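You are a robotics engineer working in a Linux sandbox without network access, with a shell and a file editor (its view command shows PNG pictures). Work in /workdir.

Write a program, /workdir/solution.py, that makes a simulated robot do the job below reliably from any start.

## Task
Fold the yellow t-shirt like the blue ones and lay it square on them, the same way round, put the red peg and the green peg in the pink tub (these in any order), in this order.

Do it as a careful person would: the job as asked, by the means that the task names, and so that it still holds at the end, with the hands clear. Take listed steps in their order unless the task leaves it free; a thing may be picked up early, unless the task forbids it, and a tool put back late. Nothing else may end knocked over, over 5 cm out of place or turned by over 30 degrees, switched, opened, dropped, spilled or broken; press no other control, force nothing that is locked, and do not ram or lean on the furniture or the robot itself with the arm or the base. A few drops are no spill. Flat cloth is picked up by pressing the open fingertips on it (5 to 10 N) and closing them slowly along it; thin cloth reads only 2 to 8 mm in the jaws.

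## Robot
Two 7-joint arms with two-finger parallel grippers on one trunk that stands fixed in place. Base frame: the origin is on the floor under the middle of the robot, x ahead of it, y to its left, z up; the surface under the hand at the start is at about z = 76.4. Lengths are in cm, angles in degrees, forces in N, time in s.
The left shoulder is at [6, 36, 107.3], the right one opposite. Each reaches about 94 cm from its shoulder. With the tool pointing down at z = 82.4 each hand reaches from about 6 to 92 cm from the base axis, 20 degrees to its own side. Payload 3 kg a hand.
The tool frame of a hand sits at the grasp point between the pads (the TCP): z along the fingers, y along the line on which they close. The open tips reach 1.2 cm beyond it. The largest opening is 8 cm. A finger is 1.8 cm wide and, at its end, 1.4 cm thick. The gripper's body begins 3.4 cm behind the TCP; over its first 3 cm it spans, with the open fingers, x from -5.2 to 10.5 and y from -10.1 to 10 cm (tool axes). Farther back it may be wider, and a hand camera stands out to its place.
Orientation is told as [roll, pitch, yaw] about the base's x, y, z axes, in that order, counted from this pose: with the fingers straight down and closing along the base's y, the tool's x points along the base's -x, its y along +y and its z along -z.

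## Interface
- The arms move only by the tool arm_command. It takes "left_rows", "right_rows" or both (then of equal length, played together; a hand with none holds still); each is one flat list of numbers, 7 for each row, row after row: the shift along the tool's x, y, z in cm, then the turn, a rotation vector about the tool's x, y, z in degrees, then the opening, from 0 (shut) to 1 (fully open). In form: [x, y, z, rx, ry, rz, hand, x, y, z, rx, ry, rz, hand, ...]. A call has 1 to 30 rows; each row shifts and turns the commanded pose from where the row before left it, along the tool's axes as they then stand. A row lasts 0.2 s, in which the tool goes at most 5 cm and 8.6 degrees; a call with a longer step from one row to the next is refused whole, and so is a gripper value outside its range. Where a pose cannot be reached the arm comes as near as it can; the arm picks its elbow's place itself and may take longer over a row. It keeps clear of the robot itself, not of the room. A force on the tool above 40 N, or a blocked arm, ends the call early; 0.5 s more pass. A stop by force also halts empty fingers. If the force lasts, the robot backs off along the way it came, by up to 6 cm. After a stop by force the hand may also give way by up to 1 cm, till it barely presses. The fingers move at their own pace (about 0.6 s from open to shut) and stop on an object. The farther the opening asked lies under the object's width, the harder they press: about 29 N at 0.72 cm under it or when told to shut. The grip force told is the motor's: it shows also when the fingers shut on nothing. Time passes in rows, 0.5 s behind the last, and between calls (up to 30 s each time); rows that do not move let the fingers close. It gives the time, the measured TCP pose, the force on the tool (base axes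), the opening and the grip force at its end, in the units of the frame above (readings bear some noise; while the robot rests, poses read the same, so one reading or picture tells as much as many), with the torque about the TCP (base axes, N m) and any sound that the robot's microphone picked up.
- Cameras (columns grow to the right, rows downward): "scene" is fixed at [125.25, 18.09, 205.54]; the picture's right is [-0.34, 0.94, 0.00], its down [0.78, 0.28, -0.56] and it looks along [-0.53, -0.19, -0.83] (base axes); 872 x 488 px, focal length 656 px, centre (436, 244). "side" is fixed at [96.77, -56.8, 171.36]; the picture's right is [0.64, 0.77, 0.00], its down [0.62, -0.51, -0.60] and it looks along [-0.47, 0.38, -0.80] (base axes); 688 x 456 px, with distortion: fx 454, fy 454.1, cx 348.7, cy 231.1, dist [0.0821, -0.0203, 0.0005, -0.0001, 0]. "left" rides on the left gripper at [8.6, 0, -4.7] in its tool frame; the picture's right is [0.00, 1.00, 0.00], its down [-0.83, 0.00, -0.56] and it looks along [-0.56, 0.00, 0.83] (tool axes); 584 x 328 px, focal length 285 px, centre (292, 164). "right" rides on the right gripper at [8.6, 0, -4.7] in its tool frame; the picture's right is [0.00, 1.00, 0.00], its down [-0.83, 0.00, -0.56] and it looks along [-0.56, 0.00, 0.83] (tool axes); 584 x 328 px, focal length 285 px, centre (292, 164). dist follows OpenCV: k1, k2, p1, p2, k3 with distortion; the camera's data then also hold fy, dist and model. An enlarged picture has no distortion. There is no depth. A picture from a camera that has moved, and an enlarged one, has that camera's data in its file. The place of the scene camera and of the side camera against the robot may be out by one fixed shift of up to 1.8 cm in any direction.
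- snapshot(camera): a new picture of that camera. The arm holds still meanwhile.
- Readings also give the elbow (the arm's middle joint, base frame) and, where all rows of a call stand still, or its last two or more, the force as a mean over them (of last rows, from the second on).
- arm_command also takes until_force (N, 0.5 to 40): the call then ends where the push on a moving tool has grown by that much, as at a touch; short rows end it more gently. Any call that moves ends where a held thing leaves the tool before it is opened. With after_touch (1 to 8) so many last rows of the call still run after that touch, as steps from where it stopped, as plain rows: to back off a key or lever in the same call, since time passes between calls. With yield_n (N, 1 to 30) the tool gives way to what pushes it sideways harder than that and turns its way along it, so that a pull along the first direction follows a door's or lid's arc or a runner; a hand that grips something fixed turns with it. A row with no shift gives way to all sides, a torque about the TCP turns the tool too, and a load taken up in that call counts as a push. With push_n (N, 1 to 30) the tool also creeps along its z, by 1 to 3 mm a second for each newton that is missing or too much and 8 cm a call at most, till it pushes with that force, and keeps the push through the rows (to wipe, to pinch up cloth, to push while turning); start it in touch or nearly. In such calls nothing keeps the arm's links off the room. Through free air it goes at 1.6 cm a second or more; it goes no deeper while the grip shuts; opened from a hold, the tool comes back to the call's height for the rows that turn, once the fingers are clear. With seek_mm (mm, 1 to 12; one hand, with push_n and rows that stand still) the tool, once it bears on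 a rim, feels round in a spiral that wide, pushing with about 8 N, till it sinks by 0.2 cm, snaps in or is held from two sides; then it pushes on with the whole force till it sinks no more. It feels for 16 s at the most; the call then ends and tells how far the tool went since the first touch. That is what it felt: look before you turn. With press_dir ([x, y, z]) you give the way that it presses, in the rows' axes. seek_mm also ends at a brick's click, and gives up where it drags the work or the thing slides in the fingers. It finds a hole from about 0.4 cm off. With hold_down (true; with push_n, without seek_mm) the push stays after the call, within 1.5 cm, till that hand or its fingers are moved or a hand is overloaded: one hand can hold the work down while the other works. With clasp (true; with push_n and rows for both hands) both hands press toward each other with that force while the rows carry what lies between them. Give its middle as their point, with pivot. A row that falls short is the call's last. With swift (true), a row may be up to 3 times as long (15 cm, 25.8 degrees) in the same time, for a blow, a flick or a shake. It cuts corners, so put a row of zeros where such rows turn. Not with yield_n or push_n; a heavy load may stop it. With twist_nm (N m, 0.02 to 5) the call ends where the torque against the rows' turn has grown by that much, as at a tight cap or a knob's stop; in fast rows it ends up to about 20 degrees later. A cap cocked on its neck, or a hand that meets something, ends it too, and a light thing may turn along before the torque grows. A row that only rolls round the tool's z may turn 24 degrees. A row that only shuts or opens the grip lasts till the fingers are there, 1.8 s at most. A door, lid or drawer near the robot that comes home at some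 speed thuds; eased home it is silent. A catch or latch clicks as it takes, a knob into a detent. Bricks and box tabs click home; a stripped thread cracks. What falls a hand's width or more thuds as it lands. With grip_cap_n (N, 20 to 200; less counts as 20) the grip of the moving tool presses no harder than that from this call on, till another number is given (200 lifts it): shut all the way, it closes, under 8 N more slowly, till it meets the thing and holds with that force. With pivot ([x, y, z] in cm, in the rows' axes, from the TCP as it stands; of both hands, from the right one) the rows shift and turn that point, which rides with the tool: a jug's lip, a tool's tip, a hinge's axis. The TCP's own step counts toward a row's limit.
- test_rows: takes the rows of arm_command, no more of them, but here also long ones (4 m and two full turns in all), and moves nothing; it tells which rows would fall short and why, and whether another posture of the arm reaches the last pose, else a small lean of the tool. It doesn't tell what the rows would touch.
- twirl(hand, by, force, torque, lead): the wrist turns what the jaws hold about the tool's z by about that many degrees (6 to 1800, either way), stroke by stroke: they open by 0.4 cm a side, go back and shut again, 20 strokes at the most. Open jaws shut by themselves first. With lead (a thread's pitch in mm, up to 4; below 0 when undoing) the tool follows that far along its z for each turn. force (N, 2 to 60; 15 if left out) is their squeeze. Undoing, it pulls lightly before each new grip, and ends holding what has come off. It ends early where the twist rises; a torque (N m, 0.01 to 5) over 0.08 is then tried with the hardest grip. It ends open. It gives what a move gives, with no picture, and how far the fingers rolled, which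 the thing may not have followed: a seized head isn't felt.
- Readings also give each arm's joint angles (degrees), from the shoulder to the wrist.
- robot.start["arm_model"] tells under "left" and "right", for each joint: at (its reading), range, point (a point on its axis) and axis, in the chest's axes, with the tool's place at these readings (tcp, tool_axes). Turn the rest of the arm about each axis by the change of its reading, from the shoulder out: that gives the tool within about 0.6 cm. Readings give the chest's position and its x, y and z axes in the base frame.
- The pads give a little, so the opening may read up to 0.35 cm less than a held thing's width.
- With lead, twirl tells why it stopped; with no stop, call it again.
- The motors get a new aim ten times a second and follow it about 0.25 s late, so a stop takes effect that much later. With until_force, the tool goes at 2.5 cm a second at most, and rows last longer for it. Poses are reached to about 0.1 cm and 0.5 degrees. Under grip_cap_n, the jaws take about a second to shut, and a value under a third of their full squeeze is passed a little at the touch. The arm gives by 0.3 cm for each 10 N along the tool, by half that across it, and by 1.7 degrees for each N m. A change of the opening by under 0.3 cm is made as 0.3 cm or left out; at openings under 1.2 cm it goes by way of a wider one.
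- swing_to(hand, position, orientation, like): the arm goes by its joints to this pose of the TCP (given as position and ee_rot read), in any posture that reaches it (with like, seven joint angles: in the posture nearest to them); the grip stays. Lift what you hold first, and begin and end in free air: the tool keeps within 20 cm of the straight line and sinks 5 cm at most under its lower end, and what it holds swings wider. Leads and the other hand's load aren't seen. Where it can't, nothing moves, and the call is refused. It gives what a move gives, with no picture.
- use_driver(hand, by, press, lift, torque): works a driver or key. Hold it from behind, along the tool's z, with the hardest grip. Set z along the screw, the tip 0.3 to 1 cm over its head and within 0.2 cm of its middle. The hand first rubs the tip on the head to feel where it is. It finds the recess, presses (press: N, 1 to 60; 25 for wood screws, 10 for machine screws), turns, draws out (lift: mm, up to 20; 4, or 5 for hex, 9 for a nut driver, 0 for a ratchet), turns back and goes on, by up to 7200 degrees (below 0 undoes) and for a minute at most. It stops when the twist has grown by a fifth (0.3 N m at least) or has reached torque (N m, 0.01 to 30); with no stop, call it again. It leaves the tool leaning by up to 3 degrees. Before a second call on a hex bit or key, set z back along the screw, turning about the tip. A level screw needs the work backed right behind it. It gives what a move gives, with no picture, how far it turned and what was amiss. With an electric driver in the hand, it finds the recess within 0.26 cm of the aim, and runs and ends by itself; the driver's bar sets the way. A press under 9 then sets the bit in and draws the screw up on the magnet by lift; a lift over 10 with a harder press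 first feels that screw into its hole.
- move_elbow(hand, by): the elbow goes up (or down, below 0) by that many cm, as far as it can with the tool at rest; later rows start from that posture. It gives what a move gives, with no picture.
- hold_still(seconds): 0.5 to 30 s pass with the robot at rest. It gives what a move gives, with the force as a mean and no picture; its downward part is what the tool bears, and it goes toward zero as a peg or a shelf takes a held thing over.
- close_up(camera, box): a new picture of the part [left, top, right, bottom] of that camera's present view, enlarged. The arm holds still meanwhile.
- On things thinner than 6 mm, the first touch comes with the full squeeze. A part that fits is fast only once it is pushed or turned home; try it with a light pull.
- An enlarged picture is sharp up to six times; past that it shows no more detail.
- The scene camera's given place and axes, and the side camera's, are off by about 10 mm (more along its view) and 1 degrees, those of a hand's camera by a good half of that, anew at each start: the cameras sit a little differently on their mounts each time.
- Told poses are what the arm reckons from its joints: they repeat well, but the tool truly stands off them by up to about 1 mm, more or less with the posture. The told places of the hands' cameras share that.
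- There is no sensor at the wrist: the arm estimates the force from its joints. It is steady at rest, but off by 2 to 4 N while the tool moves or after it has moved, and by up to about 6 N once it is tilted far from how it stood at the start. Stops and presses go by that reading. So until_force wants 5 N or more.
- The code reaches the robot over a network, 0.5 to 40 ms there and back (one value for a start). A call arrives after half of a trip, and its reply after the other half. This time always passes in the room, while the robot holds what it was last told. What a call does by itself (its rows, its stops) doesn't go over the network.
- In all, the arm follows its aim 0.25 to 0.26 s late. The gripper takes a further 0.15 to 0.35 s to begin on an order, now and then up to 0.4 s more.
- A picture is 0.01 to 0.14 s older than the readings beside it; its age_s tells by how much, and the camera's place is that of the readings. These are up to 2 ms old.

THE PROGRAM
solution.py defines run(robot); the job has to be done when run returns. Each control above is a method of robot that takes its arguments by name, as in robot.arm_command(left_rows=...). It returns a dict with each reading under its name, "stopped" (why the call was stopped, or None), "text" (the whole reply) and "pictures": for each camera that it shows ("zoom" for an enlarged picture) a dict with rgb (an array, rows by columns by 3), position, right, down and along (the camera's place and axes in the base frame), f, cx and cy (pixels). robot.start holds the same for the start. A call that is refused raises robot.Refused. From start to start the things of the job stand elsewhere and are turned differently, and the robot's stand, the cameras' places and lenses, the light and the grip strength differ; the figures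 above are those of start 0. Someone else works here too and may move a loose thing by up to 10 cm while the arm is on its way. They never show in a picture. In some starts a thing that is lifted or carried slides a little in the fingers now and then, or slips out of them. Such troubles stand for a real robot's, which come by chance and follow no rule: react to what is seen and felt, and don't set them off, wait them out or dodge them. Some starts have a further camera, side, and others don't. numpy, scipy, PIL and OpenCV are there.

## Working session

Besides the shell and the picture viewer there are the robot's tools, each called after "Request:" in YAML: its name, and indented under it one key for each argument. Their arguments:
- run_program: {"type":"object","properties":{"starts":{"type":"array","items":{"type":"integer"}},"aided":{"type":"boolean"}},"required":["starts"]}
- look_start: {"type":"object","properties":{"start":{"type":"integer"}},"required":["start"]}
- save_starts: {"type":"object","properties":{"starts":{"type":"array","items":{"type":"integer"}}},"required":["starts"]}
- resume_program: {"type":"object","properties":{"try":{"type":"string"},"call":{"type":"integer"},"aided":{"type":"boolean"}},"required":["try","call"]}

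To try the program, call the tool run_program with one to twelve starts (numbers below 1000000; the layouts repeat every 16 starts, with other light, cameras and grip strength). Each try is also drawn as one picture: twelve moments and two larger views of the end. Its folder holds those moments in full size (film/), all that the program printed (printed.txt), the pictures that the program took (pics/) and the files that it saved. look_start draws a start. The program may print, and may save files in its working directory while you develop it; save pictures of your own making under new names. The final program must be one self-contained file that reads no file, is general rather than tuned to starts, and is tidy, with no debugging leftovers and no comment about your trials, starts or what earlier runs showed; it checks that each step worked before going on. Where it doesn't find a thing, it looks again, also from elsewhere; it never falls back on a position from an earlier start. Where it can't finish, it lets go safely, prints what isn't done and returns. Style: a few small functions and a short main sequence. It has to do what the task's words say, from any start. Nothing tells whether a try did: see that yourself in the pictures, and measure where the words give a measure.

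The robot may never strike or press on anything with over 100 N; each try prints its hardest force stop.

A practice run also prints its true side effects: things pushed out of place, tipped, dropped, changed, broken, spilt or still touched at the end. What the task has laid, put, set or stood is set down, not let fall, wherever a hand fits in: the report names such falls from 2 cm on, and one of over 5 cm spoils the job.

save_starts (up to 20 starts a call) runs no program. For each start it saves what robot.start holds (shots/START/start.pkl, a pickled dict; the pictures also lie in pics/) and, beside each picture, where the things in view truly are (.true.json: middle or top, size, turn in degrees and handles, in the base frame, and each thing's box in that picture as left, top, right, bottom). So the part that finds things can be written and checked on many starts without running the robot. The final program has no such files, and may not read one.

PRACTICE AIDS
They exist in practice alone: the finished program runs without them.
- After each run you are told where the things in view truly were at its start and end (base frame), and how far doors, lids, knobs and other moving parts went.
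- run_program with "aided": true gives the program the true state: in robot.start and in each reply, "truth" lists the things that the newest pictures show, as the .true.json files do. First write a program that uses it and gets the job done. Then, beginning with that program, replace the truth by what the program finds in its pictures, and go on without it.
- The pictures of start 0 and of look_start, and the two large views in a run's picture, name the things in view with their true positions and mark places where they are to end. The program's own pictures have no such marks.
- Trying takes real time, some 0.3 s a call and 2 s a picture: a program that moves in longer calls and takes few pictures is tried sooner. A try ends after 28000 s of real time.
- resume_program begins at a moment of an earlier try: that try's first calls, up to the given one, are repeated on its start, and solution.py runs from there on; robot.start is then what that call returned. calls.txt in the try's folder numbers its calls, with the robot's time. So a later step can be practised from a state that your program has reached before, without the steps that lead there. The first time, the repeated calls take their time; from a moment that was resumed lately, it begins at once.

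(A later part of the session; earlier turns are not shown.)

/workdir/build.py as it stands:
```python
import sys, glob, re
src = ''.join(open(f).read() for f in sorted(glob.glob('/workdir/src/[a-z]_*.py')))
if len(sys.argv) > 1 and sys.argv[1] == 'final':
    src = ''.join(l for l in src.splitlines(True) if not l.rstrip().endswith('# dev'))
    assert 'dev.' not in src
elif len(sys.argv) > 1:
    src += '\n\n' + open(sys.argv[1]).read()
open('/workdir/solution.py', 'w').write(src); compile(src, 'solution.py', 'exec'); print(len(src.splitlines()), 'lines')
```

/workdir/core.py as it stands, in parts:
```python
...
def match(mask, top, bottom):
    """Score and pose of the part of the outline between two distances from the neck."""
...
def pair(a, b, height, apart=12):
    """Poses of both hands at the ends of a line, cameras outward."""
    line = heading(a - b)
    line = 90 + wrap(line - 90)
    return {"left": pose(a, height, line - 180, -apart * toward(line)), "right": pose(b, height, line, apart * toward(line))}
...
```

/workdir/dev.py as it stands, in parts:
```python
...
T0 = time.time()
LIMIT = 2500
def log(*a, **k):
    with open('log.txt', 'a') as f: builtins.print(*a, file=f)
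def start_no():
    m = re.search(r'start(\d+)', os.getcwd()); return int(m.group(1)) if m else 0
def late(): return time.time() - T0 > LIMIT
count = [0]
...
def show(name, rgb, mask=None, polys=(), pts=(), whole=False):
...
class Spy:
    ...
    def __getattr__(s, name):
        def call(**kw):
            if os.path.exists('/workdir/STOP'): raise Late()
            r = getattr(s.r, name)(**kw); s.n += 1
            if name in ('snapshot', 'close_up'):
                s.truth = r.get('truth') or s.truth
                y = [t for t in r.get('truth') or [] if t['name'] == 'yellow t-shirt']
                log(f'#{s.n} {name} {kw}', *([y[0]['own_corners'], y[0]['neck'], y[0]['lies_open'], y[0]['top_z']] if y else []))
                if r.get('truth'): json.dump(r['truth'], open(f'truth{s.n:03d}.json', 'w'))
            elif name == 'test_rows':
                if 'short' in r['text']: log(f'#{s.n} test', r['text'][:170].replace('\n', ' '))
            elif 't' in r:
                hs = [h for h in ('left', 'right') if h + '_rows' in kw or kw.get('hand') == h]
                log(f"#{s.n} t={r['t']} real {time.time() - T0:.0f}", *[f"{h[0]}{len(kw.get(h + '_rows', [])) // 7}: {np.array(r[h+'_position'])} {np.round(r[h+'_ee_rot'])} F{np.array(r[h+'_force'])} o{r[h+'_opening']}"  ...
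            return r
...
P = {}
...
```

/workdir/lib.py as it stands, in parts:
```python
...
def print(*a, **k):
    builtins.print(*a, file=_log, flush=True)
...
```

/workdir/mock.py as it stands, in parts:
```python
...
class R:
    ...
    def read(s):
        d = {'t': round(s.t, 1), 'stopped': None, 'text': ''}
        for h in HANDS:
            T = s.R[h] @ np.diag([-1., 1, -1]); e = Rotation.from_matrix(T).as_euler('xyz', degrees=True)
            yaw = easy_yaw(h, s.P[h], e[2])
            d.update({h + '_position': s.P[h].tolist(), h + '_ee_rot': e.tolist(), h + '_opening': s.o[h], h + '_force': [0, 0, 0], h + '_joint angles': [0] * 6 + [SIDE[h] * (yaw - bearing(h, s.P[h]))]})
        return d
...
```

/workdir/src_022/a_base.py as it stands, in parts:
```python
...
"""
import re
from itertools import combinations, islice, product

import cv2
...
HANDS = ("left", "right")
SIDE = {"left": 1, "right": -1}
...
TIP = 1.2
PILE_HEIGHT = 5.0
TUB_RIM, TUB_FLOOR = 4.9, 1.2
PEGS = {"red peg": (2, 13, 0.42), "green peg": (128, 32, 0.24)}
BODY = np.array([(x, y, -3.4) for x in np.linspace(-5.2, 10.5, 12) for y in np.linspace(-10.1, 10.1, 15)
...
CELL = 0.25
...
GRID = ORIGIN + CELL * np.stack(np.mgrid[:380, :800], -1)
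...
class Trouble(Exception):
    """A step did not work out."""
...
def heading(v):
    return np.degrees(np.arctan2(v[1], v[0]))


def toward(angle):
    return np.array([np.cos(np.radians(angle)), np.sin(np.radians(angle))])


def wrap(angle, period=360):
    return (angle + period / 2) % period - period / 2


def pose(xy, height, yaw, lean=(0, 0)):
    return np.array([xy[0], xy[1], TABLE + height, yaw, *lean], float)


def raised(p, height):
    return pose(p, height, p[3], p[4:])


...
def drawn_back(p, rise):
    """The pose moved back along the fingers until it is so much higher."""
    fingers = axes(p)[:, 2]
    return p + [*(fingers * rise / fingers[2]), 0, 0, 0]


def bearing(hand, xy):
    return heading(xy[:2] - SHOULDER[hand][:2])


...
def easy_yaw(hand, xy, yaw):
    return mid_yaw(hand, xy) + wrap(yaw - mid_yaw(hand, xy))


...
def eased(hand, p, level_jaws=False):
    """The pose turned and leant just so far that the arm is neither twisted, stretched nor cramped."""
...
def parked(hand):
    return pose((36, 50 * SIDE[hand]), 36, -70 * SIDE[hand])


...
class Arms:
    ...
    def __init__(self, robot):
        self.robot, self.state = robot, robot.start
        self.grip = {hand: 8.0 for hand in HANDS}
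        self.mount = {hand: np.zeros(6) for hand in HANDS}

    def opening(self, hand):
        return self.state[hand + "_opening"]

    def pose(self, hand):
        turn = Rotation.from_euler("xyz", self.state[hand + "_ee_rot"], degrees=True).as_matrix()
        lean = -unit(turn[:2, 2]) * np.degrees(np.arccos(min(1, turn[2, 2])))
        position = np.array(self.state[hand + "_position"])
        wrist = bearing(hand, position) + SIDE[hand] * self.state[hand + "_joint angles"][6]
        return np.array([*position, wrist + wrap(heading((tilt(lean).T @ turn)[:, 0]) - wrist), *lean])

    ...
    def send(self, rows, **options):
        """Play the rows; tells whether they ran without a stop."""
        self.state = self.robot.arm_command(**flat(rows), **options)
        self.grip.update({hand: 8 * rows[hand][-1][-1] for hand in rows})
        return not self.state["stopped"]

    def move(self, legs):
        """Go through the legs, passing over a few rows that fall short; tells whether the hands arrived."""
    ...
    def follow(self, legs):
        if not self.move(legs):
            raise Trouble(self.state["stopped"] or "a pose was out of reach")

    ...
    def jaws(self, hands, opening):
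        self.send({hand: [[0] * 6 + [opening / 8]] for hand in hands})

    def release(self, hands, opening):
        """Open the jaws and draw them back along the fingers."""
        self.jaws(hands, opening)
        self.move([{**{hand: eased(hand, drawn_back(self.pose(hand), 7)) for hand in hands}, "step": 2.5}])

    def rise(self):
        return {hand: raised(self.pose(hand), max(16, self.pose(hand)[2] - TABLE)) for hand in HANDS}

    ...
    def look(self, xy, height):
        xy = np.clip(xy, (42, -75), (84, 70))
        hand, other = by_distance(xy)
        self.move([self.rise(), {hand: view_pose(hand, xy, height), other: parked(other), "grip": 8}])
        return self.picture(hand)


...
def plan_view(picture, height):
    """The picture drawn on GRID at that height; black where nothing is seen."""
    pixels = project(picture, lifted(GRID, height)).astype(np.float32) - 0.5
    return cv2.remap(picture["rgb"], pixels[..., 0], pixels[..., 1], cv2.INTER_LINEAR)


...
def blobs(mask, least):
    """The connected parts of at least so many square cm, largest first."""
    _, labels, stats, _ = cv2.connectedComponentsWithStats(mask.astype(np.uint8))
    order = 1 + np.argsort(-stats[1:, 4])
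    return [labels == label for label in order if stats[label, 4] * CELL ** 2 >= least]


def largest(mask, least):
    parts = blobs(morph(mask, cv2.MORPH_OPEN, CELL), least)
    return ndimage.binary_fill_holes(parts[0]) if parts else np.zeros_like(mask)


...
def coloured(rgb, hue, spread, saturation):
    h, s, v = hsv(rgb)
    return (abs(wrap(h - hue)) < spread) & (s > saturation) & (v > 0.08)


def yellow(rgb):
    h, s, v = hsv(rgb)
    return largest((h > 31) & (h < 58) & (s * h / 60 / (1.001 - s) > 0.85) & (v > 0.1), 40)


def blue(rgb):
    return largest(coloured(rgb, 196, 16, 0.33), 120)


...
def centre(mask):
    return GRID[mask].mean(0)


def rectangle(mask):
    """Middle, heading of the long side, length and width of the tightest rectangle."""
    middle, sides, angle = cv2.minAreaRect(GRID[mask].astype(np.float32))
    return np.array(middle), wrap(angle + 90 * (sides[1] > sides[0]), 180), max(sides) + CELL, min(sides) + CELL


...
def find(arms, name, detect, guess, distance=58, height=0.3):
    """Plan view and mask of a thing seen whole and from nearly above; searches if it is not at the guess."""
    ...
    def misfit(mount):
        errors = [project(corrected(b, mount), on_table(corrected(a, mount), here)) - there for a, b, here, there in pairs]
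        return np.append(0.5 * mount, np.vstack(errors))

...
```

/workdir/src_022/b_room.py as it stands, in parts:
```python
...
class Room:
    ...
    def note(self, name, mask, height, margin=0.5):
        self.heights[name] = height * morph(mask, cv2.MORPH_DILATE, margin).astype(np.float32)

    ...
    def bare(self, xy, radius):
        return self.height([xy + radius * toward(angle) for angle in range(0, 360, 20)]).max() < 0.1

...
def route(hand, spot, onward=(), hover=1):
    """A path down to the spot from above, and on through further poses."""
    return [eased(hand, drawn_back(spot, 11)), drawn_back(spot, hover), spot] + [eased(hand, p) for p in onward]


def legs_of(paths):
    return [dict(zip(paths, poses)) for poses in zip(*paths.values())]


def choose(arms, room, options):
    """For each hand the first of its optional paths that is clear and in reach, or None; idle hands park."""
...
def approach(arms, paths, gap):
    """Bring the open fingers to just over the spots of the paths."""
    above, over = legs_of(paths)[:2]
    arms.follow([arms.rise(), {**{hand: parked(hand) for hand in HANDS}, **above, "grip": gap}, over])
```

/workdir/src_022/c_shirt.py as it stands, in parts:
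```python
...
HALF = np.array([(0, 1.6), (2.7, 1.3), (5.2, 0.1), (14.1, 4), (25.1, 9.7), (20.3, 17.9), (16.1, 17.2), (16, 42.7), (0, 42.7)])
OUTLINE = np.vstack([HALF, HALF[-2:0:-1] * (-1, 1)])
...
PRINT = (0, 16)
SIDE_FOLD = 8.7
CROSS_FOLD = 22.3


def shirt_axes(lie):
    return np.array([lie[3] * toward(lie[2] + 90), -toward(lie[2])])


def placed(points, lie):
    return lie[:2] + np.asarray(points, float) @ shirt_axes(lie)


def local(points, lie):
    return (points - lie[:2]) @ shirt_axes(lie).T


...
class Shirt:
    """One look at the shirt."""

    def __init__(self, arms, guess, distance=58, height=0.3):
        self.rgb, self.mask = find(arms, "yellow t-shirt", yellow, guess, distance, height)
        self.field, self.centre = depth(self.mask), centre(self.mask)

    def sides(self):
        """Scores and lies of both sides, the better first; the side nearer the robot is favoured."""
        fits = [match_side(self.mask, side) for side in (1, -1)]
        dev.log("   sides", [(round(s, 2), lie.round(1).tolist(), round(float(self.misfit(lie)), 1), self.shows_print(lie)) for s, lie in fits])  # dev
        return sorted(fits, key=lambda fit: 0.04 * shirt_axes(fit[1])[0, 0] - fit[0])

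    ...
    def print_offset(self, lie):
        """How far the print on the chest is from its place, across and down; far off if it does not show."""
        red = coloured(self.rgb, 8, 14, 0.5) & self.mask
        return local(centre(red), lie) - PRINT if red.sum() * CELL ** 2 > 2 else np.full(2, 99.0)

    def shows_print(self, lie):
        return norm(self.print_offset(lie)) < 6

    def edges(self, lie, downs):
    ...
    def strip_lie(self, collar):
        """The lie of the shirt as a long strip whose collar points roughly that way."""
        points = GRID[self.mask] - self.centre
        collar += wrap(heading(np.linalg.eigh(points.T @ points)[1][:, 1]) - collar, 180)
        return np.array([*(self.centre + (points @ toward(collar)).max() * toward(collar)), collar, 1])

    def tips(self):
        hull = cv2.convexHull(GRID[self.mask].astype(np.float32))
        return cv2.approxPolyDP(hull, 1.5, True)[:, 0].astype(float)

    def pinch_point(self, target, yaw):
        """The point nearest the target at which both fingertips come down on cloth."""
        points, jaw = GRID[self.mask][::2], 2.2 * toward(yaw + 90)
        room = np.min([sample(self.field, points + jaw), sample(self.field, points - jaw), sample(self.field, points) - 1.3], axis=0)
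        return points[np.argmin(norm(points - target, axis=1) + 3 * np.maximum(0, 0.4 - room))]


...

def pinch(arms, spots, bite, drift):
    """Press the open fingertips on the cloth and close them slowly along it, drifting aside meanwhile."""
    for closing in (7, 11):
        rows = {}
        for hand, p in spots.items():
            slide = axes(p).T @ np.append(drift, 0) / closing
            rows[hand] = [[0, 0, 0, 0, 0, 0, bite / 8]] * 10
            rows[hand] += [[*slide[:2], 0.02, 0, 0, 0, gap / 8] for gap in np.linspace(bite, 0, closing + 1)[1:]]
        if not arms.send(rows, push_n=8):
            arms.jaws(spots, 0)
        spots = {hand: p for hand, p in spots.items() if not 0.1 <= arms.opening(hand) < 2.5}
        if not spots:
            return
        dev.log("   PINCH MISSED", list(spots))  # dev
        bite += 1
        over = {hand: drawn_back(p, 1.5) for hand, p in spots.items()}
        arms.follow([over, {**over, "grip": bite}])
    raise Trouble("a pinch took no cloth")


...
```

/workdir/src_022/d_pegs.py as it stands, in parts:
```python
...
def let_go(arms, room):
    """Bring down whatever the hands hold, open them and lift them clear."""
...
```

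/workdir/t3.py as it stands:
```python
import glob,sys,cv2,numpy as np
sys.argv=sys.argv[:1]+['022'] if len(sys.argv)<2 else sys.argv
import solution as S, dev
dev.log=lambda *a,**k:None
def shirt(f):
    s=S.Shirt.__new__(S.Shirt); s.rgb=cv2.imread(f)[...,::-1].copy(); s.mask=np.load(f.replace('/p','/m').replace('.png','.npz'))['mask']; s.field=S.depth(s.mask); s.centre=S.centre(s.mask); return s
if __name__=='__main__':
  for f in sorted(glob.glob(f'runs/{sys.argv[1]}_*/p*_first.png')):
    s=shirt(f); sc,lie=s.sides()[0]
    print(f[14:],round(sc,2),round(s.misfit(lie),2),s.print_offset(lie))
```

```bash
cd /workdir && cat > t4.py <<'E'
import glob,re,os,sys,cv2,numpy as np
from t3 import shirt,S
rows=[]
def feats(s,tip):
    d=np.linalg.norm(S.GRID-tip,axis=-1)
    g=np.log(cv2.GaussianBlur(s.rgb[...,0].astype(np.float32),(0,0),1.2)+5)
    gr=np.hypot(*np.gradient(g))
    m=(d<5)&(s.field>0.8)
    return (s.mask&(d<6)).sum()/16, 100*gr[m].mean() if m.any() else 0, np.linalg.norm(tip-s.centre)
for d in sorted(glob.glob('runs/01[2-4]_*')+glob.glob('runs/02[2-9]_*')):
    if not os.path.exists(d+'/log.txt'): continue
    L=open(d+'/log.txt').read().split('\n')
    marks=[(i,m[1],m[2]) for i,l in enumerate(L) if (m:=re.match(r'\s+\[d(\d+)_(trail|tips|side|first)\]',l))]
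    for n,((i,a,ka),(j,b,kb)) in enumerate(zip(marks,marks[1:])):
        if ka!='trail' or not os.path.exists(f'{d}/m{a}_trail.npz'): continue
        seg='\n'.join(L[i:j])
        if 'TROUBLE' in seg: continue
        m=re.search(r'#\d+ t=.* [lr]\d+: \[([-\d. ]+)\].* o([\d.]+) \{.push_n',seg)
        if not m: continue
        tip=np.array(m[1].split(),float)[:2]; s=shirt(f'{d}/p{a}_trail.png'); t=shirt(f'{d}/p{b}_{kb}.png')
        T=t.tips(); length=max(np.linalg.norm(p-q) for p in T for q in T)
        rows.append((d[5:],a,n,*feats(s,tip),float(m[2]),length))
import pickle; pickle.dump(rows,open('cache/trails.pkl','wb'))
A=np.array([r[2:] for r in rows]); print(len(A)); np.set_printoptions(precision=2)
print('first trails',A[A[:,0]==0].mean(0)); B=A[A[:,0]>0]
print(np.corrcoef(B.T)[-1])
for k,name in ((1,'area'),(2,'wrinkle'),(3,'dist'),(4,'opening')):
    q=np.percentile(B[:,k],[0,25,50,75,100]); print(name,q,[ (round(B[(B[:,k]>=a)&(B[:,k]<=b),-1].mean(),1), round((B[(B[:,k]>=a)&(B[:,k]<=b),-1]>44).mean(),2)) for a,b in zip(q,q[1:])])
E
python3 t4.py 2>&1 | sed 's/np.float64//g'
```

```text
102
first trails [ 0.   62.1   4.45  9.7   0.38 37.95]
[-0.04 -0.5  -0.13  0.68 -0.06  1.  ]
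area [14.81 48.88 54.69 58.56 75.44] [((45.2), (0.61)), ((43.1), (0.33)), ((41.5), (0.39)), ((39.2), (0.28))]
wrinkle [0.79 1.65 2.28 3.63 9.31] [((42.9), (0.33)), ((43.2), (0.56)), ((41.5), (0.33)), ((40.6), (0.33))]
dist [ 8.57 14.87 17.6  19.8  29.34] [((37.3), (0.17)), ((41.4), (0.11)), ((45.0), (0.61)), ((45.2), (0.61))]
opening [0.   0.36 0.44 0.55 3.42] [((44.9), (0.63)), ((42.9), (0.38)), ((43.2), (0.5)), ((38.9), (0.22))]
```

```bash
cd /workdir && python3 - <<'E'
import re
def sub(f,a,b,n=1):
    s=open(f).read(); assert s.count(a)>=1,(f,a); open(f,'w').write(s.replace(a,b) if n==0 else s.replace(a,b,n))
A,B,C,D=['src/'+x for x in ('a_base.py','b_room.py','c_shirt.py','d_pegs.py')]
sub(A,'import re\n','import re\nfrom contextlib import suppress\n')
sub(A,'''    def rise(self):''','''    def unwind(self, hand):
        """If the shoulder has flipped over, swing the arm back into its usual posture, high above the table."""
        p, joints = self.pose(hand), self.state[hand + "_joint angles"]
        if abs(joints[0] - bearing(hand, p)) > 80 or dev.P.pop("flip", 0):  # dev
            dev.log("   UNWIND", hand, joints)  # dev
            self.move([{hand: eased(hand, raised(p, 32))}])
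            with suppress(self.robot.Refused):
                self.state = self.robot.swing_to(hand=hand, position=self.state[hand + "_position"], orientation=self.state[hand + "_ee_rot"],
                                                 like=[bearing(hand, p), 10, 0, *self.state[hand + "_joint angles"][3:]])
            self.move([{hand: p}])

    def rise(self):''')
sub(B,'''    arms.follow([arms.rise(), {**{hand: parked(hand) for hand in HANDS}, **above, "grip": gap}, over])''',
'''    arms.follow([arms.rise(), {**{hand: parked(hand) for hand in HANDS}, **above, "grip": gap}])
    for hand in paths:
        arms.unwind(hand)
    arms.follow([over])''')
sub(C,'SIDE_FOLD = 8.7\n','SIDE_FOLD = 9.0\n')
sub(C,'''    def __init__(self, arms, guess, distance=58, height=0.3):
        self.rgb, self.mask = find(arms, "yellow t-shirt", yellow, guess, distance, height)
''','''    def __init__(self, arms, guess, on_pile=False):
        self.rgb, self.mask = find(arms, "yellow t-shirt", yellow, guess, *((45, PILE_HEIGHT + 1) if on_pile else ()))
''')
sub(C,'''        red = coloured(self.rgb, 8, 14, 0.5) & self.mask
        return local(centre(red), lie) - PRINT if red.sum() * CELL ** 2 > 2 else np.full(2, 99.0)

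    def shows_print(self, lie):
        return norm(self.print_offset(lie)) < 6
''','''        ring = largest(coloured(self.rgb, 8, 14, 0.5) & self.mask, 3)
        if not ring.any():
            return np.full(2, 99.0)
        return local(np.array(cv2.minEnclosingCircle(GRID[ring].astype(np.float32))[0]), lie) - PRINT
''')
sub(C,'round(float(self.misfit(lie)), 1), self.shows_print(lie))','round(float(self.misfit(lie)), 1), self.print_offset(lie).round(1).tolist())')
sub(C,'''    def pinch_point(self, target, yaw):
        """The point nearest the target at which both fingertips come down on cloth."""
        points, jaw = GRID[self.mask][::2], 2.2 * toward(yaw + 90)
''','''    def free_tip(self, origin):
        """The tip that is both far from the origin and sharp."""
        points = GRID[self.mask]
        return max(self.tips(), key=lambda tip: norm(tip - origin) - 0.25 * CELL ** 2 * np.sum(norm(points - tip, axis=1) < 6))

    def pinch_point(self, target, yaw, bite=BITE):
        """The point nearest the target at which both fingertips come down on cloth."""
        points, jaw = GRID[self.mask][::2], (bite / 2 + 0.5) * toward(yaw + 90)
''')
sub(C,'CROSS_FOLD = 22.3\n','CROSS_FOLD = 22.3\nBITE, DEEP_BITE = 3.4, 4.5\n')
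s=open(C).read()
i=s.index('def pinch(arms')
new='''def pinch(arms, spots, bite):
    """Press the open fingertips on the cloth and close them slowly along it."""
    for closing in (7, 11):
        gaps = [bite] * 9 + [*np.linspace(bite, 0, closing + 1)]
        if not arms.send({hand: [[0, 0, 0.02 * (gap < bite), 0, 0, 0, gap / 8] for gap in gaps] for hand in spots}, push_n=8):
            arms.jaws(spots, 0)
        spots = {hand: p for hand, p in spots.items() if not 0.1 <= arms.opening(hand) < 2.5}
        if not spots:
            return
        dev.log("   PINCH MISSED", list(spots))  # dev
        bite += 1
        over = {hand: drawn_back(p, 1.5) for hand, p in spots.items()}
        arms.follow([over, {**over, "grip": bite}])
    raise Trouble("a pinch took no cloth")


def move_cloth(arms, room, choices, steps, bite):
    """Pinch the cloth, carry it along the first workable choice of paths and let go; tells whether there was one."""
    paths = next(filter(None, (choose(arms, room, options) for options in choices)), None)
    if paths:
        approach(arms, paths, bite)
        spots, *onward = legs_of(paths)[2:]
        pinch(arms, spots, bite)
        arms.follow([{**leg, "step": step} for leg, step in zip(onward, steps)])
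        arms.release(paths, 3.2)
        room.held = [path[-1][:2] for path in paths.values()]
    return bool(paths)


def trail(arms, room, shirt, tip):
    """Lift the shirt by one tip until it hangs free and lay it out across the lane."""
    dev.show("trail", shirt.rgb, shirt.mask, pts=[tip])  # dev
    end = np.array([max(room.near + 13, 39), room.left - 10])
    heap = np.clip(900 / (shirt.mask.sum() * CELL ** 2) - 1, 0, 1.5)

    def paths(hand):
        for turn, end_yaw in product((0, 180, 45, -45, 90, -90), (90, -90)):
            yaw = easy_yaw(hand, tip, heading(shirt.centre - tip) + turn)
            point = shirt.pinch_point(tip, yaw)
            spot = eased(hand, pose(point, room.height(point)[0] + heap + 1.5, yaw), True)
            yield route(hand, spot, [raised(spot, 30), pose(end - (0, 53), 53, end_yaw), pose(end, 3.5, end_yaw)])

    return move_cloth(arms, room, ({hand: paths(hand)} for hand in ("right", "left")), [4.8] * 3, BITE)


def hang(arms, room, points, span, profile, places, bite, lift=14, skews=(0,), aparts=((0, 0), (-8, -8), (10, 10))):
    """Pinch the shirt at a left and a right point and take it, hanging between the hands, through the profile.

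    The profile lists (ahead, slant, height, slack taken up, step) from a place: the middle and the heading of the held line.
    The hands may lean apart, by one angle for the pinch and by another in the air. Tells whether a place was in reach.
    """
    held = heading(points[0] - points[1])

    def paths(hand, middle, line):
        point = points[HANDS.index(hand)]
        first = [*np.mean(points, axis=0), 0, lift, norm(points[0] - points[1]), 0]
        rest = [[*(middle + ahead * toward(line - 90)), wrap(line - held) + slant, height, span + taut, 1]
                for ahead, slant, height, taut, _ in profile]
        stations = [*np.linspace(first, rest[0], 5), *rest[1:]]
        for skew, flip, (apart, in_air) in product(skews, (0, 180) if span > 25 else (0,), aparts):
            yaw = easy_yaw(hand, point, held + 180 * (hand == "left") + flip + skew)
            spot = eased(hand, pose(point, 1.5, yaw, apart * (1 - flip / 90) * toward(yaw)), True)
            onward = []
            for x, y, turn, height, width, share in stations:
                out = SIDE[hand] * toward(held + turn)
                onward.append(pose((x, y) + out * width / 2, height, yaw + turn - skew * share, -in_air * out))
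            yield route(hand, spot, onward)

    choices = ({hand: paths(hand, *place) for hand in HANDS} for place in places)
    return move_cloth(arms, room, choices, [4.8] * 4 + [step for *_, step in profile], bite)


def lay_out(arms, room, points, drop, span, bite):
    """Hold the shirt taut by two points and lay it down moving away from the robot; tells whether it could."""
    profile = [(3 - drop, 0, drop + 3, 2.5, 4.8), (-10 - drop, 0, drop + 2, 2.5, 2.5), (5 - drop, 0, drop - 7, 2.5, 3),
               (-3, 0, 4, 2.5, 3.5), (0, 0, 2.6, 0.7, 2)]
    places = [(np.array([min(max(room.near, 26) + drop + ahead, 72 + ahead), room.lane + shift]), line)
              for ahead, line, shift in product((7, 3), (90, 102, 78, 114, 66), (0, -2.5, -5))]
    places = [(middle, line) for middle, line in places if room.bare(middle + span / 2 * toward(line), 4.5)]
    return hang(arms, room, sorted(points, key=lambda point: -point[1]), span, profile, places, bite, skews=(0, 25, -25, 50, -50))


# ---------------------------------------------------------------- spreading

def hold_tips(arms, room, shirt, least):
    """Spread the shirt by the two tips farthest apart, other than those it was last held by."""
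    for a, b in sorted(combinations(shirt.tips(), 2), key=lambda pair: -norm(pair[0] - pair[1]))[:6]:
        if norm(a - b) > least and not all(any(norm(tip - old) < 9 for old in room.held) for tip in (a, b)):
            points = [shirt.pinch_point(tip, heading(a - b)) for tip in (a, b)]
            dev.show("tips", shirt.rgb, shirt.mask, pts=points)  # dev
            if lay_out(arms, room, points, 30, norm(points[0] - points[1]) - 1, BITE):
                return True
    return False


def hold_side(arms, room, shirt, lie):
    """Spread the shirt by a shoulder and the hem corner of the same side, which turns it over."""
    corner = min(shirt.tips(), key=lambda tip: norm(local(tip, lie) - (18, 46)))
    for shoulder in ((12, 5.3), (9, 4), (5.5, 2.8)):
        points = [shirt.pinch_point(target, lie[2], DEEP_BITE) for target in (placed(shoulder, lie), corner)]
        dev.show("side", shirt.rgb, shirt.mask, [placed(OUTLINE, lie)], points)  # dev
        if lay_out(arms, room, points, 25.5 + shoulder[0], max(norm(points[0] - points[1]), 30), DEEP_BITE):
            return True
    return False


def shake_out(arms, room, shirt, tip):
    """Trail the shirt by that tip, or by the nearest one in reach."""
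    if not any(trail(arms, room, shirt, other) for other in sorted(shirt.tips(), key=lambda other: norm(other - tip))):
        raise Trouble("the t-shirt is out of reach")


def lane_middle(room):
    return np.array([max(room.near, 26) + 23, room.lane])


def spread(arms, room, guess, slack):
    """Work the shirt until it lies face up, collar to the left, with its near side flat; gives that look and lie."""
    trails = 0
    for _ in range(14):
        if dev.late(): break  # dev
        shirt, guess = Shirt(arms, guess), lane_middle(room)
        if room.height(shirt.centre)[0] > 3:
            shirt = Shirt(arms, shirt.centre, on_pile=True)
        score, lie = shirt.sides()[0]
        offset = norm(shirt.print_offset(lie))
        face_up = score > 0.72 and shirt.misfit(lie) < 2.2 and offset < 7 and shirt_axes(lie)[0, 0] < 0
        if abs(shirt.centre[1] - room.lane) > 22:
            tip = min(shirt.tips(), key=lambda tip: abs(tip[1] - room.lane))
        elif face_up and lie[3] > 0 and offset < 2.2 + slack:
            return shirt, lie
        elif face_up or score > 0.65 and lie[3] < 0:
            tip = placed(HALF[4], lie)
        elif score > 0.65 and hold_side(arms, room, shirt, lie) or hold_tips(arms, room, shirt, 44 if trails < 2 else 38):
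            trails = 0
            continue
        else:
            tip = shirt.free_tip(room.held[0] if trails else shirt.centre)
        shake_out(arms, room, shirt, tip)
        trails += 1
    raise Trouble("the t-shirt would not lie flat")


# ---------------------------------------------------------------- folding

def fold_sides(arms, room, shirt, lie):
    """Hang the shirt from one fold line, lay its lower side down and the body back over it; gives place and heading."""
    points = placed([(SIDE_FOLD + 1, 4.8), (SIDE_FOLD + 1, 40.3)], lie)
    dev.show("first", shirt.rgb, shirt.mask, [placed(OUTLINE, lie)], points)  # dev
    profile = [(3.7, -4.5, 39.8, 2.5, 4.8), (-2.3, -4.5, 38.8, 2.5, 2), (20.7, -4.5, 20.8, 2.5, 2.5),
               (7, 0, 6.5, 2.5, 2), (1, 0, 3.4, 2.5, 1.5), (0, 0, 2.6, 0.7, 1.5)]
    places = [(lane_middle(room) + (ahead, shift) - SIDE_FOLD * toward(line - 90), line)
              for line, ahead, shift in product((60, 72, 84), (0, 4, -4), (0, 2, -3))]
    if not hang(arms, room, points, norm(points[0] - points[1]), profile, places, DEEP_BITE):
        raise Trouble("the side folds are out of reach")
    collar = heading(room.held[0] - room.held[1])
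    return np.mean(room.held, axis=0) + SIDE_FOLD * toward(collar - 90), collar


def find_pile(arms, room):
    """The lie that the shirt is to have on the pile."""
    _, pile = find(arms, "blue pile", blue, room.pile, 45, PILE_HEIGHT)
    room.note("pile", pile, PILE_HEIGHT + 0.3)
    room.pile, facing, _, _ = rectangle(pile)
    dev.log("   pile", rectangle(pile))  # dev
    return np.array([*(room.pile + CROSS_FOLD / 2 * toward(facing)), facing, 1])


def check_strip(arms, guess, collar, slack):
    """Make sure that the side folds are straight and even; gives the two points at which to take the strip."""
    shirt = Shirt(arms, guess)
    lie = shirt.strip_lie(collar)
    edges = shirt.edges(lie, (6, 13, CROSS_FOLD, 31, 39))
    points = placed([(across, CROSS_FOLD) for across in edges[2] + (-2.3, 2.3)], lie)
    dev.log("   strip", lie, edges.T.round(1).tolist(), "print", shirt.print_offset(lie), "len", rectangle(shirt.mask)[2])  # dev
    dev.show("strip", shirt.rgb, shirt.mask, pts=points)  # dev
    if abs(edges - (SIDE_FOLD, -SIDE_FOLD)).max() > 1.5 + slack or norm(shirt.print_offset(lie) / (1, 2)) > 1.7 + slack:
        raise Trouble("the side folds came out crooked")
    return points


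def fold_onto_pile(arms, room, points, lie):
    """Lift the strip by its middle, so that it hangs doubled, and lay it on the pile collar first."""
    top = PILE_HEIGHT + CROSS_FOLD
    profile = [(CROSS_FOLD - 4, 0, top + 2, 0.8, 3), (CROSS_FOLD, 0, top, 0.8, 0.8),
               (2.5, 0, PILE_HEIGHT + 4.2, 0.8, 2), (0, 0, PILE_HEIGHT + 3, 0.3, 1)]
    place = (placed((0, CROSS_FOLD - 1.5), lie), lie[2] + 90)
    if not hang(arms, room, points, norm(points[0] - points[1]), profile, [place], 5.5, top + 2, aparts=((14, 22), (19, 24), (19, 30))):
        raise Trouble("the pile is out of reach")


def overhang(arms, lie, side):
    """How far the shirt reaches out from the pile's middle, seen aslant from one side so that a dangling end shows."""
    rgb = plan_view(arms.look(placed((18 * side, CROSS_FOLD / 2), lie), 45), PILE_HEIGHT + 1)
    dev.show("aslant", rgb, yellow(rgb))  # dev
    return (side * local(GRID[yellow(rgb)], lie)[:, 0]).max(initial=0)


def check_stack(arms, room, lie, slack):
    """Make sure that the shirt covers the pile squarely, collar in the middle, with nothing sticking out."""
    shirt = Shirt(arms, room.pile, on_pile=True)
    edges, down = shirt.edges(lie, range(5, 22, 2)) * (1, -1), local(GRID[shirt.mask], lie)[:, 1]
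    left, right = np.median(edges, axis=0)
    reach = np.array([overhang(arms, lie, side) for side in (1, -1)])
    uncovered = coloured(shirt.rgb, *BLUE) & (shirt.field < -2.3 - slack) & (shirt.field > -8)
    errors = [*abs(edges - PILE_WIDTH / 2).ravel(), abs(down.min()), abs(down.max() - CROSS_FOLD - 0.3), abs(left + right - PILE_WIDTH),
              *(reach - PILE_WIDTH / 2), *(reach - (left, right) + 0.5), norm((shirt.print_offset(lie) - ((left - right) / 2, 1)) / (1, 2))]
    dev.log("   stacked", edges.T.round(1).tolist(), "down", down.min().round(1), down.max().round(1), "print", shirt.print_offset(lie), "reach", reach, "blue", uncovered.sum() / 16, "worst", max(errors).round(1), np.argmax(errors))  # dev
    dev.show("stacked", shirt.rgb, shirt.mask)  # dev
    if max(errors) > 1.8 + slack or blobs(uncovered, 4):
        raise Trouble("the t-shirt does not lie neatly on the pile")
    room.note("pile", shirt.mask, PILE_HEIGHT + 4)


def fold_shirt(arms, room):
    """Spread, fold and stack the shirt; where a step fails, start over, each time a little less strictly."""
    guess = lane_middle(room) - (0, 35)
    for slack in (0, 0.1, 0.2, 0.3, 0.45, 0.6, 0.8):
        try:
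            strip = fold_sides(arms, room, *spread(arms, room, guess, slack))
            goal = find_pile(arms, room)
            fold_onto_pile(arms, room, check_strip(arms, *strip, slack), goal)
            return check_stack(arms, room, goal, slack)
        except Trouble as trouble:
            dev.log("TROUBLE", trouble)  # dev
            let_go(arms, room)
            guess, room.held = lane_middle(room), []
            if dev.late(): break  # dev
    raise Trouble("the t-shirt would not fold neatly onto the pile")
'''
open(C,'w').write(s[:i]+new)
sub(A,'PILE_HEIGHT = 5.0\n','PILE_HEIGHT, PILE_WIDTH = 5.0, 18.8\n')
sub(A,'PEGS = {','BLUE = (196, 16, 0.33)\nPEGS = {')
sub(A,'coloured(rgb, 196, 16, 0.33)','coloured(rgb, *BLUE)')
s=open('dev.py').read()
s=s.replace('''o{r[h+'_opening']}" for h in hs]''','''o{r[h+'_opening']} j{np.round(r[h+'_joint angles'][:3]).astype(int)}" for h in hs]''')
open('dev.py','w').write(s)
E
python3 build.py && cat > t5.py <<'E'
import glob,re,numpy as np
from t3 import *
for f in sorted(glob.glob('runs/022_*/p*_first.png')):
    s=shirt(f); sc,lie=s.sides()[0]
    g=sorted(glob.glob(f.split('/p')[0]+'/p*_strip.png'))[0]; t=shirt(g); l2=t.strip_lie(60)
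    print(f[14:],round(sc,2),round(s.misfit(lie),2),s.print_offset(lie),np.linalg.norm(s.print_offset(lie)).round(1),'strip',t.print_offset(l2))
for f in sorted(glob.glob('runs/022_*/p*_stacked.png')):
    s=shirt(f); u=S.coloured(s.rgb,*S.BLUE); print(f[14:],u.sum()/16,s.field[u&(s.field>-8)].min(initial=0), S.largest(S.coloured(s.rgb, 8, 14, 0.5) & s.mask, 3).sum()/16)
E
python3 t5.py
```

```text
985 lines
16/p12_first.png 0.9 0.54 [ 2.  -0.6] 2.1 strip [ 3.3 -0.5]
17/p11_first.png 0.89 0.4 [1.  0.1] 1.0 strip [0.5 0.4]
18/p13_first.png 0.87 0.51 [1.9 0.8] 2.1 strip [0.4 0. ]
20/p09_first.png 0.88 0.59 [0.9 0.7] 1.1 strip [-0.2  1.2]
21/p09_first.png 0.85 0.91 [ 2.5 -0.4] 2.5 strip [2.5 0.1]
24/p08_first.png 0.87 1.72 [ 3.6 -2.1] 4.1 strip [ 2.9 -1.1]
27/p13_first.png 0.89 0.52 [2.3 0.2] 2.4 strip [1.5 0.5]
28/p12_first.png 0.87 0.59 [1.5 0.1] 1.5 strip [1.5 0.4]
31/p08_first.png 0.88 0.57 [1.8 0.1] 1.8 strip [1.1 0.6]
16/p14_stacked.png 2.0 -0.92499995 29.6875
17/p13_stacked.png 4.125 -1.1242249 30.25
18/p15_stacked.png 0.0 0.0 30.5
20/p11_stacked.png 2.4375 -1.375 30.8125
21/p11_stacked.png 1.1875 -0.875 29.0625
24/p10_stacked.png 0.0 0.0 31.0
27/p15_stacked.png 0.0 0.0 28.625
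31/p10_stacked.png 0.0 0.0 29.75
```

```bash
cd /workdir && python3 - <<'E'
def sub(f,a,b):
    s=open(f).read(); assert s.count(a)==1,(f,a); open(f,'w').write(s.replace(a,b))
A,B,C,D=['src/'+x for x in ('a_base.py','b_room.py','c_shirt.py','d_pegs.py')]
sub(A,'''        if abs(joints[0] - bearing(hand, p)) > 80 or dev.P.pop("flip", 0):  # dev
''','''        if dev.P.pop("flip", 0): joints = [999]  # dev
        if abs(joints[0] - bearing(hand, p)) > 80:
''')
sub(C,'''    room.pile, facing, _, _ = rectangle(pile)
''','''    room.pile, long_side, _, _ = rectangle(pile)
    facing = wrap(long_side, 90)
''')
sub(C,'''    if max(errors) > 1.8''','''    if dev.P.pop("reject", 0): errors = [9]  # dev
    if max(errors) > 1.8''')
sub('dev.py','LIMIT = 2500','LIMIT = 3900')
sub('dev.py','P = {}\n','P = {34: {"flip": 1}, 45: {"flip": 1}, 41: {"reject": 1}, 40: {"reject": 1}}.get(start_no(), {})\n')
E
python3 build.py && python3 -m pyflakes solution.py 2>/dev/null; cat mock.py | head -40
```

```text
988 lines
import sys, os, json, glob, shutil
sys.path.insert(0, '/workdir'); shutil.rmtree('/tmp/mock', ignore_errors=True); os.makedirs('/tmp/mock'); os.chdir('/tmp/mock')
from solution import *
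import solution as S
def load(f):
    j = json.load(open(f[:-4] + '.json')); j = {k: (np.array(v) if isinstance(v, list) else v) for k, v in j.items()}
    j['rgb'] = cv2.imread(f)[:, :, ::-1].copy(); return j
K = sys.argv[1]
base = plan_view(load(glob.glob(f'/workdir/runs/005_start{K}/pics/003_right.png')[0]), 0.5)
seen = morph(base.any(axis=2), cv2.MORPH_ERODE, 4); heap = yellow(base); base[~seen] = np.median(base[seen], 0)
empty = base.copy(); empty[morph(heap, cv2.MORPH_DILATE, 1)] = np.median(base[seen], 0)
pile = centre(blue(base)); lane = pile[1] - (41 if pile[1] > 15 else 38); X = max(pile[0] - 16, 26)
def draw(poly, lie, pr=False):
    im = empty.copy(); cell = lambda p: np.round((p - ORIGIN) / CELL).astype(np.int32)[..., ::-1]
    cv2.fillPoly(im, [cell(placed(poly, lie))], (150, 110, 30))
    if pr: cv2.circle(im, tuple(int(v) for v in cell(placed(PRINT, lie))), 11, (150, 45, 25), 4)
    return im
half = lambda u: np.column_stack([np.maximum(RIM[:, 0], -u), RIM[:, 1]])
strip = np.column_stack([np.clip(RIM[:, 0], -9.2, 9.2), RIM[:, 1]]); packet = np.column_stack([strip[:, 0], np.minimum(strip[:, 1], 22)])
diag = np.array([(-25.3, 11.4), (-14.1, 4.6), (-5.2, 0), (0, 1.7), (5.2, 0), (14.1, 4.6), (25.3, 11.4), (20.8, 19.8), (16.6, 18.7), (15.5, 41)])
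STATES = [base, draw([(-25, 0), (-10, 8), (25, 0), (0, -9)], np.array([X + 13, lane - 1, 0, 1])),
          draw(diag, np.array([X + 10, lane + 12, 144, 1])), draw(half(13), np.array([X + 28.5, lane + 21, 90, 1])), draw(half(13), np.array([X + 28.5, lane + 21, 90, 1]), True),
          draw(half(9.2), np.array([X + 28.5, lane + 21, 90, 1])), draw(strip, np.array([X + 28.5, lane + 21, 90, 1])), draw(packet, np.array([X + 28.5, lane + 21, 90, 1])),
          draw(packet, np.array([pile[0] + 11, pile[1], 0, 1]), True)]
class R:
    class Refused(Exception): pass
    def __init__(s):
        s.P = {'left': np.array([67.75, 13.92, 109.03]), 'right': np.array([50.8, -33.92, 109.67])}; s.R = {h: np.diag([-1., 1, -1]) for h in HANDS}
        s.o = {h: 8. for h in HANDS}; s.t = 0; s.k = 0; s.start = s.read()
    def read(s):
        d = {'t': round(s.t, 1), 'stopped': None, 'text': ''}
        for h in HANDS:
            T = s.R[h] @ np.diag([-1., 1, -1]); e = Rotation.from_matrix(T).as_euler('xyz', degrees=True)
            yaw = easy_yaw(h, s.P[h], e[2])
            d.update({h + '_position': s.P[h].tolist(), h + '_ee_rot': e.tolist(), h + '_opening': s.o[h], h + '_force': [0, 0, 0], h + '_joint angles': [0] * 6 + [SIDE[h] * (yaw - bearing(h, s.P[h]))]})
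        return d
    def arm_command(s, **kw):
        released = False
        for h in HANDS:
            rows = np.reshape(kw.get(h + '_rows', []), (-1, 7)); assert len(rows) <= 30
```

```bash
cd /workdir && sed -n '40,80p' mock.py
```

```text
            rows = np.reshape(kw.get(h + '_rows', []), (-1, 7)); assert len(rows) <= 30
            for r in rows:
                assert norm(r[:3]) <= 5 and norm(r[3:6]) <= 8.6 and 0 <= r[6] <= 1, r
                s.P[h] = s.P[h] + s.R[h] @ r[:3]; s.R[h] = s.R[h] @ Rotation.from_rotvec(r[3:6], degrees=True).as_matrix()
                released |= s.o[h] < .6 and r[6] > .2; s.o[h] = max(r[6] * 8, .4 if s.k < 8 else 1.4)
                s.P[h][2] = max(s.P[h][2], 77.7)
        s.k += released; s.t += .5 + .2 * max(len(kw.get(h + '_rows', [])) for h in HANDS) / 7
        return s.read()
    def test_rows(s, **kw):
        for v in kw.values(): assert len(v) <= 210, len(v) / 7
        return {'text': 'ok'}
    def snapshot(s, camera):
        if camera == 'scene': return s.read()
        R = s.R[camera]; p = {'position': s.P[camera] + R @ CAMERA, 'right': R @ [0, 1, 0], 'down': R @ unit([-.83, 0, -.56]), 'along': R @ unit([-.56, 0, .83]), 'f': 285, 'cx': 292, 'cy': 164}
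        uv = np.stack(np.mgrid[:328, :584][::-1], -1).reshape(-1, 2) + .5
        c = ((on_table(p, uv)[:, :2] - ORIGIN) / CELL).reshape(328, 584, 2).astype(np.float32)
        p['rgb'] = cv2.remap(STATES[min(s.k, 8)], c[..., 1], c[..., 0], cv2.INTER_LINEAR, borderMode=cv2.BORDER_REPLICATE)
        return {**s.read(), 'pictures': {camera: p}}
try: run(R())
except Trouble as e: print('Trouble', e)
```

```bash
cd /workdir && sed -i 's/          draw(half(9.2), np.array(\[X + 28.5, lane + 21, 90, 1\])), draw(strip.*/          draw(strip, np.array([X + 33, lane + 19, 60, 1]), True),/; s/s.k < 8 else/s.k < 6 else/; s/min(s.k, 8)/min(s.k, 6)/' mock.py && timeout 500 python3 mock.py 0; grep -v "^#" /tmp/mock/log.txt | cut -c1-220 | head -60
```

```text
Not done: folding the t-shirt onto the pile, putting the pegs in the tub (the t-shirt would not fold neatly onto the pile).
calib [-0.66, -0.54, -0.21, -0.62, 0.39, 0.51] 7 0.2644993591792444
calib [0.01, -0.0, 0.01, -0.01, -0.02, 0.03] 282 0.07462392205983548
   [d01_survey]
   [d02_survey]
room [54.4 28.8] 40.25 15.0 -40.5 -9.5 ['pile', 'red peg', 'green peg', 'tub', 'board', 'tall']
   sides [(0.41, [70.5, -65.0, 23.3, 1.0], 21.5, [99.0, 99.0]), (0.4, [40.8, -70.5, 178.1, -1.0], 21.0, [99.0, 99.0])]
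   [d03_trail]
   plan (0,) [('r', [52.0, -49.0, 79.0, -76.0, 0.0, 0.0], [53.0, 5.0, 80.0, 90.0, 0.0, 0.0])]
   sides [(0.39, [57.4, -25.8, 336.8, 1.0], 28.2, [99.0, 99.0]), (0.43, [59.9, -4.9, 9.5, -1.0], 28.0, [99.0, 99.0])]
   [d04_tips]
   plan (0, 0) [('l', [52.0, 11.0, 78.0, -91.0, 0.0, 8.0], [77.0, 11.0, 79.0, -90.0, 0.0, 8.0]), ('r', [51.0, -31.0, 78.0, 89.0, 0.0, 0.0], [77.0, -30.0, 79.0, 90.0, 0.0, 0.0])]
   sides [(0.85, [48.3, -0.5, 146.5, 1.0], 11.1, [99.0, 99.0]), (0.68, [47.0, 7.1, 111.3, -1.0], 5.2, [99.0, 99.0])]
   [d05_side]
   plan (0, 0) [('l', [46.0, -14.0, 78.0, -35.0, 0.0, -0.0], [79.0, 6.0, 79.0, -90.0, 6.0, -2.0]), ('r', [71.0, -31.0, 78.0, 145.0, 0.0, 0.0], [79.0, -25.0, 79.0, 90.0, 0.0, 0.0])]
   sides [(0.91, [67.3, 9.7, 89.8, 1.0], 0.2, [99.0, 99.0]), (0.7, [55.0, 7.7, 107.1, -1.0], 2.7, [99.0, 99.0])]
   [d06_side]
   plan (0, 0) [('l', [55.0, 4.0, 78.0, -92.0, -0.0, -0.0], [79.0, 9.0, 79.0, -90.0, 2.0, -1.0]), ('r', [54.0, -31.0, 78.0, 88.0, 0.0, 0.0], [79.0, -28.0, 79.0, 90.0, 0.0, 0.0])]
   sides [(0.91, [67.3, 9.7, 89.8, 1.0], 0.2, [0.0, -0.1]), (0.7, [55.0, 7.7, 107.1, -1.0], 2.7, [7.6, 1.0])]
   [d07_first]
   plan (0, 0) [('l', [57.0, 5.0, 78.0, -90.0, -0.0, -0.0], [65.0, 11.0, 79.0, -120.0, 0.0, 0.0]), ('r', [57.0, -31.0, 78.0, 90.0, 0.0, 0.0], [46.0, -21.0, 79.0, 60.0, -0.0, -0.0])]
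   pile (array([54.8, 29.1]), 9.211027145385742, 20.87917137145996, 19.205093383789062)
   strip [71.5  7.4 59.9  1. ] [[9.1, 9.1, 9.1, 9.1, 9.3], [-9.2, -9.2, -9.2, -9.1, -9.2]] print [-0.1 -0.3] len 42.509185791015625
   [d08_strip]
   plan (0, 0) [('l', [54.0, -9.0, 78.0, -30.0, 12.0, -7.0], [44.0, 35.0, 84.0, -81.0, 4.0, -22.0]), ('r', [66.0, -15.0, 78.0, 150.0, -12.0, 7.0], [46.0, 21.0, 84.0, 99.0, -4.0, 22.0])]
   [d09_aslant]
   [d10_aslant]
   stacked [[7.4, 7.7, 8.0, 8.3, 8.7, 9.0, 9.3, 9.5, 4.8], [8.8, 8.5, 8.2, 7.9, 7.6, 7.3, 6.9, 6.6, 6.3]] down 1.0 21.7 print [ 1.1 -0.7] reach [12. 11.] blue 0.0 worst 4.6 16
   [d11_stacked]
TROUBLE the t-shirt does not lie neatly on the pile
   [d12_cut]
   sides [(0.37, [48.6, 47.7, 150.6, 1.0], 21.9, [14.9, -5.6]), (0.36, [71.4, 24.9, 299.2, -1.0], 24.7, [16.1, -1.7])]
   [d13_trail]
   plan (0,) [('r', [47.0, 24.0, 85.0, 41.0, 0.0, 0.0], [53.0, 5.0, 80.0, 90.0, 0.0, 0.0])]
   [d14_cut]
   sides [(0.37, [48.6, 47.7, 150.6, 1.0], 21.9, [14.9, -5.6]), (0.36, [71.4, 24.9, 299.2, -1.0], 24.7, [16.1, -1.7])]
   [d15_trail]
   plan (0,) [('r', [47.0, 24.0, 85.0, 41.0, 0.0, 0.0], [53.0, 5.0, 80.0, 90.0, 0.0, 0.0])]
   [d16_cut]
   sides [(0.37, [48.6, 47.7, 150.6, 1.0], 21.9, [14.9, -5.6]), (0.36, [71.4, 24.9, 299.2, -1.0], 24.7, [16.1, -1.7])]
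   [d17_trail]
   plan (0,) [('r', [47.0, 24.0, 85.0, 41.0, 0.0, 0.0], [53.0, 5.0, 80.0, 90.0, 0.0, 0.0])]
   [d18_cut]
   sides [(0.37, [48.6, 47.7, 150.6, 1.0], 21.9, [14.9, -5.6]), (0.36, [71.4, 24.9, 299.2, -1.0], 24.7, [16.1, -1.7])]
   [d19_trail]
   plan (0,) [('r', [47.0, 24.0, 85.0, 41.0, 0.0, 0.0], [53.0, 5.0, 80.0, 90.0, 0.0, 0.0])]
   [d20_cut]
   sides [(0.37, [48.6, 47.7, 150.6, 1.0], 21.9, [14.9, -5.6]), (0.36, [71.4, 24.9, 299.2, -1.0], 24.7, [16.1, -1.7])]
   [d21_trail]
   plan (0,) [('r', [47.0, 24.0, 85.0, 41.0, 0.0, 0.0], [53.0, 5.0, 80.0, 90.0, 0.0, 0.0])]
   [d22_cut]
   sides [(0.37, [48.6, 47.7, 150.6, 1.0], 21.9, [14.9, -5.6]), (0.36, [71.4, 24.9, 299.2, -1.0], 24.7, [16.1, -1.7])]
   [d23_trail]
   plan (0,) [('r', [47.0, 24.0, 85.0, 41.0, 0.0, 0.0], [53.0, 5.0, 80.0, 90.0, 0.0, 0.0])]
   [d24_cut]
   sides [(0.37, [48.6, 47.7, 150.6, 1.0], 21.9, [14.9, -5.6]), (0.36, [71.4, 24.9, 299.2, -1.0], 24.7, [16.1, -1.7])]
   [d25_trail]
   plan (0,) [('r', [47.0, 24.0, 85.0, 41.0, 0.0, 0.0], [53.0, 5.0, 80.0, 90.0, 0.0, 0.0])]
   [d26_cut]
   sides [(0.37, [48.6, 47.7, 150.6, 1.0], 21.9, [14.9, -5.6]), (0.36, [71.4, 24.9, 299.2, -1.0], 24.7, [16.1, -1.7])]
   [d27_trail]
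```

```bash
cd /workdir && sed -i 's/shirt.edges(lie, range(5, 22, 2))/shirt.edges(lie, range(5, 21, 2))/' src/c_shirt.py && python3 build.py
```

```text
988 lines
```

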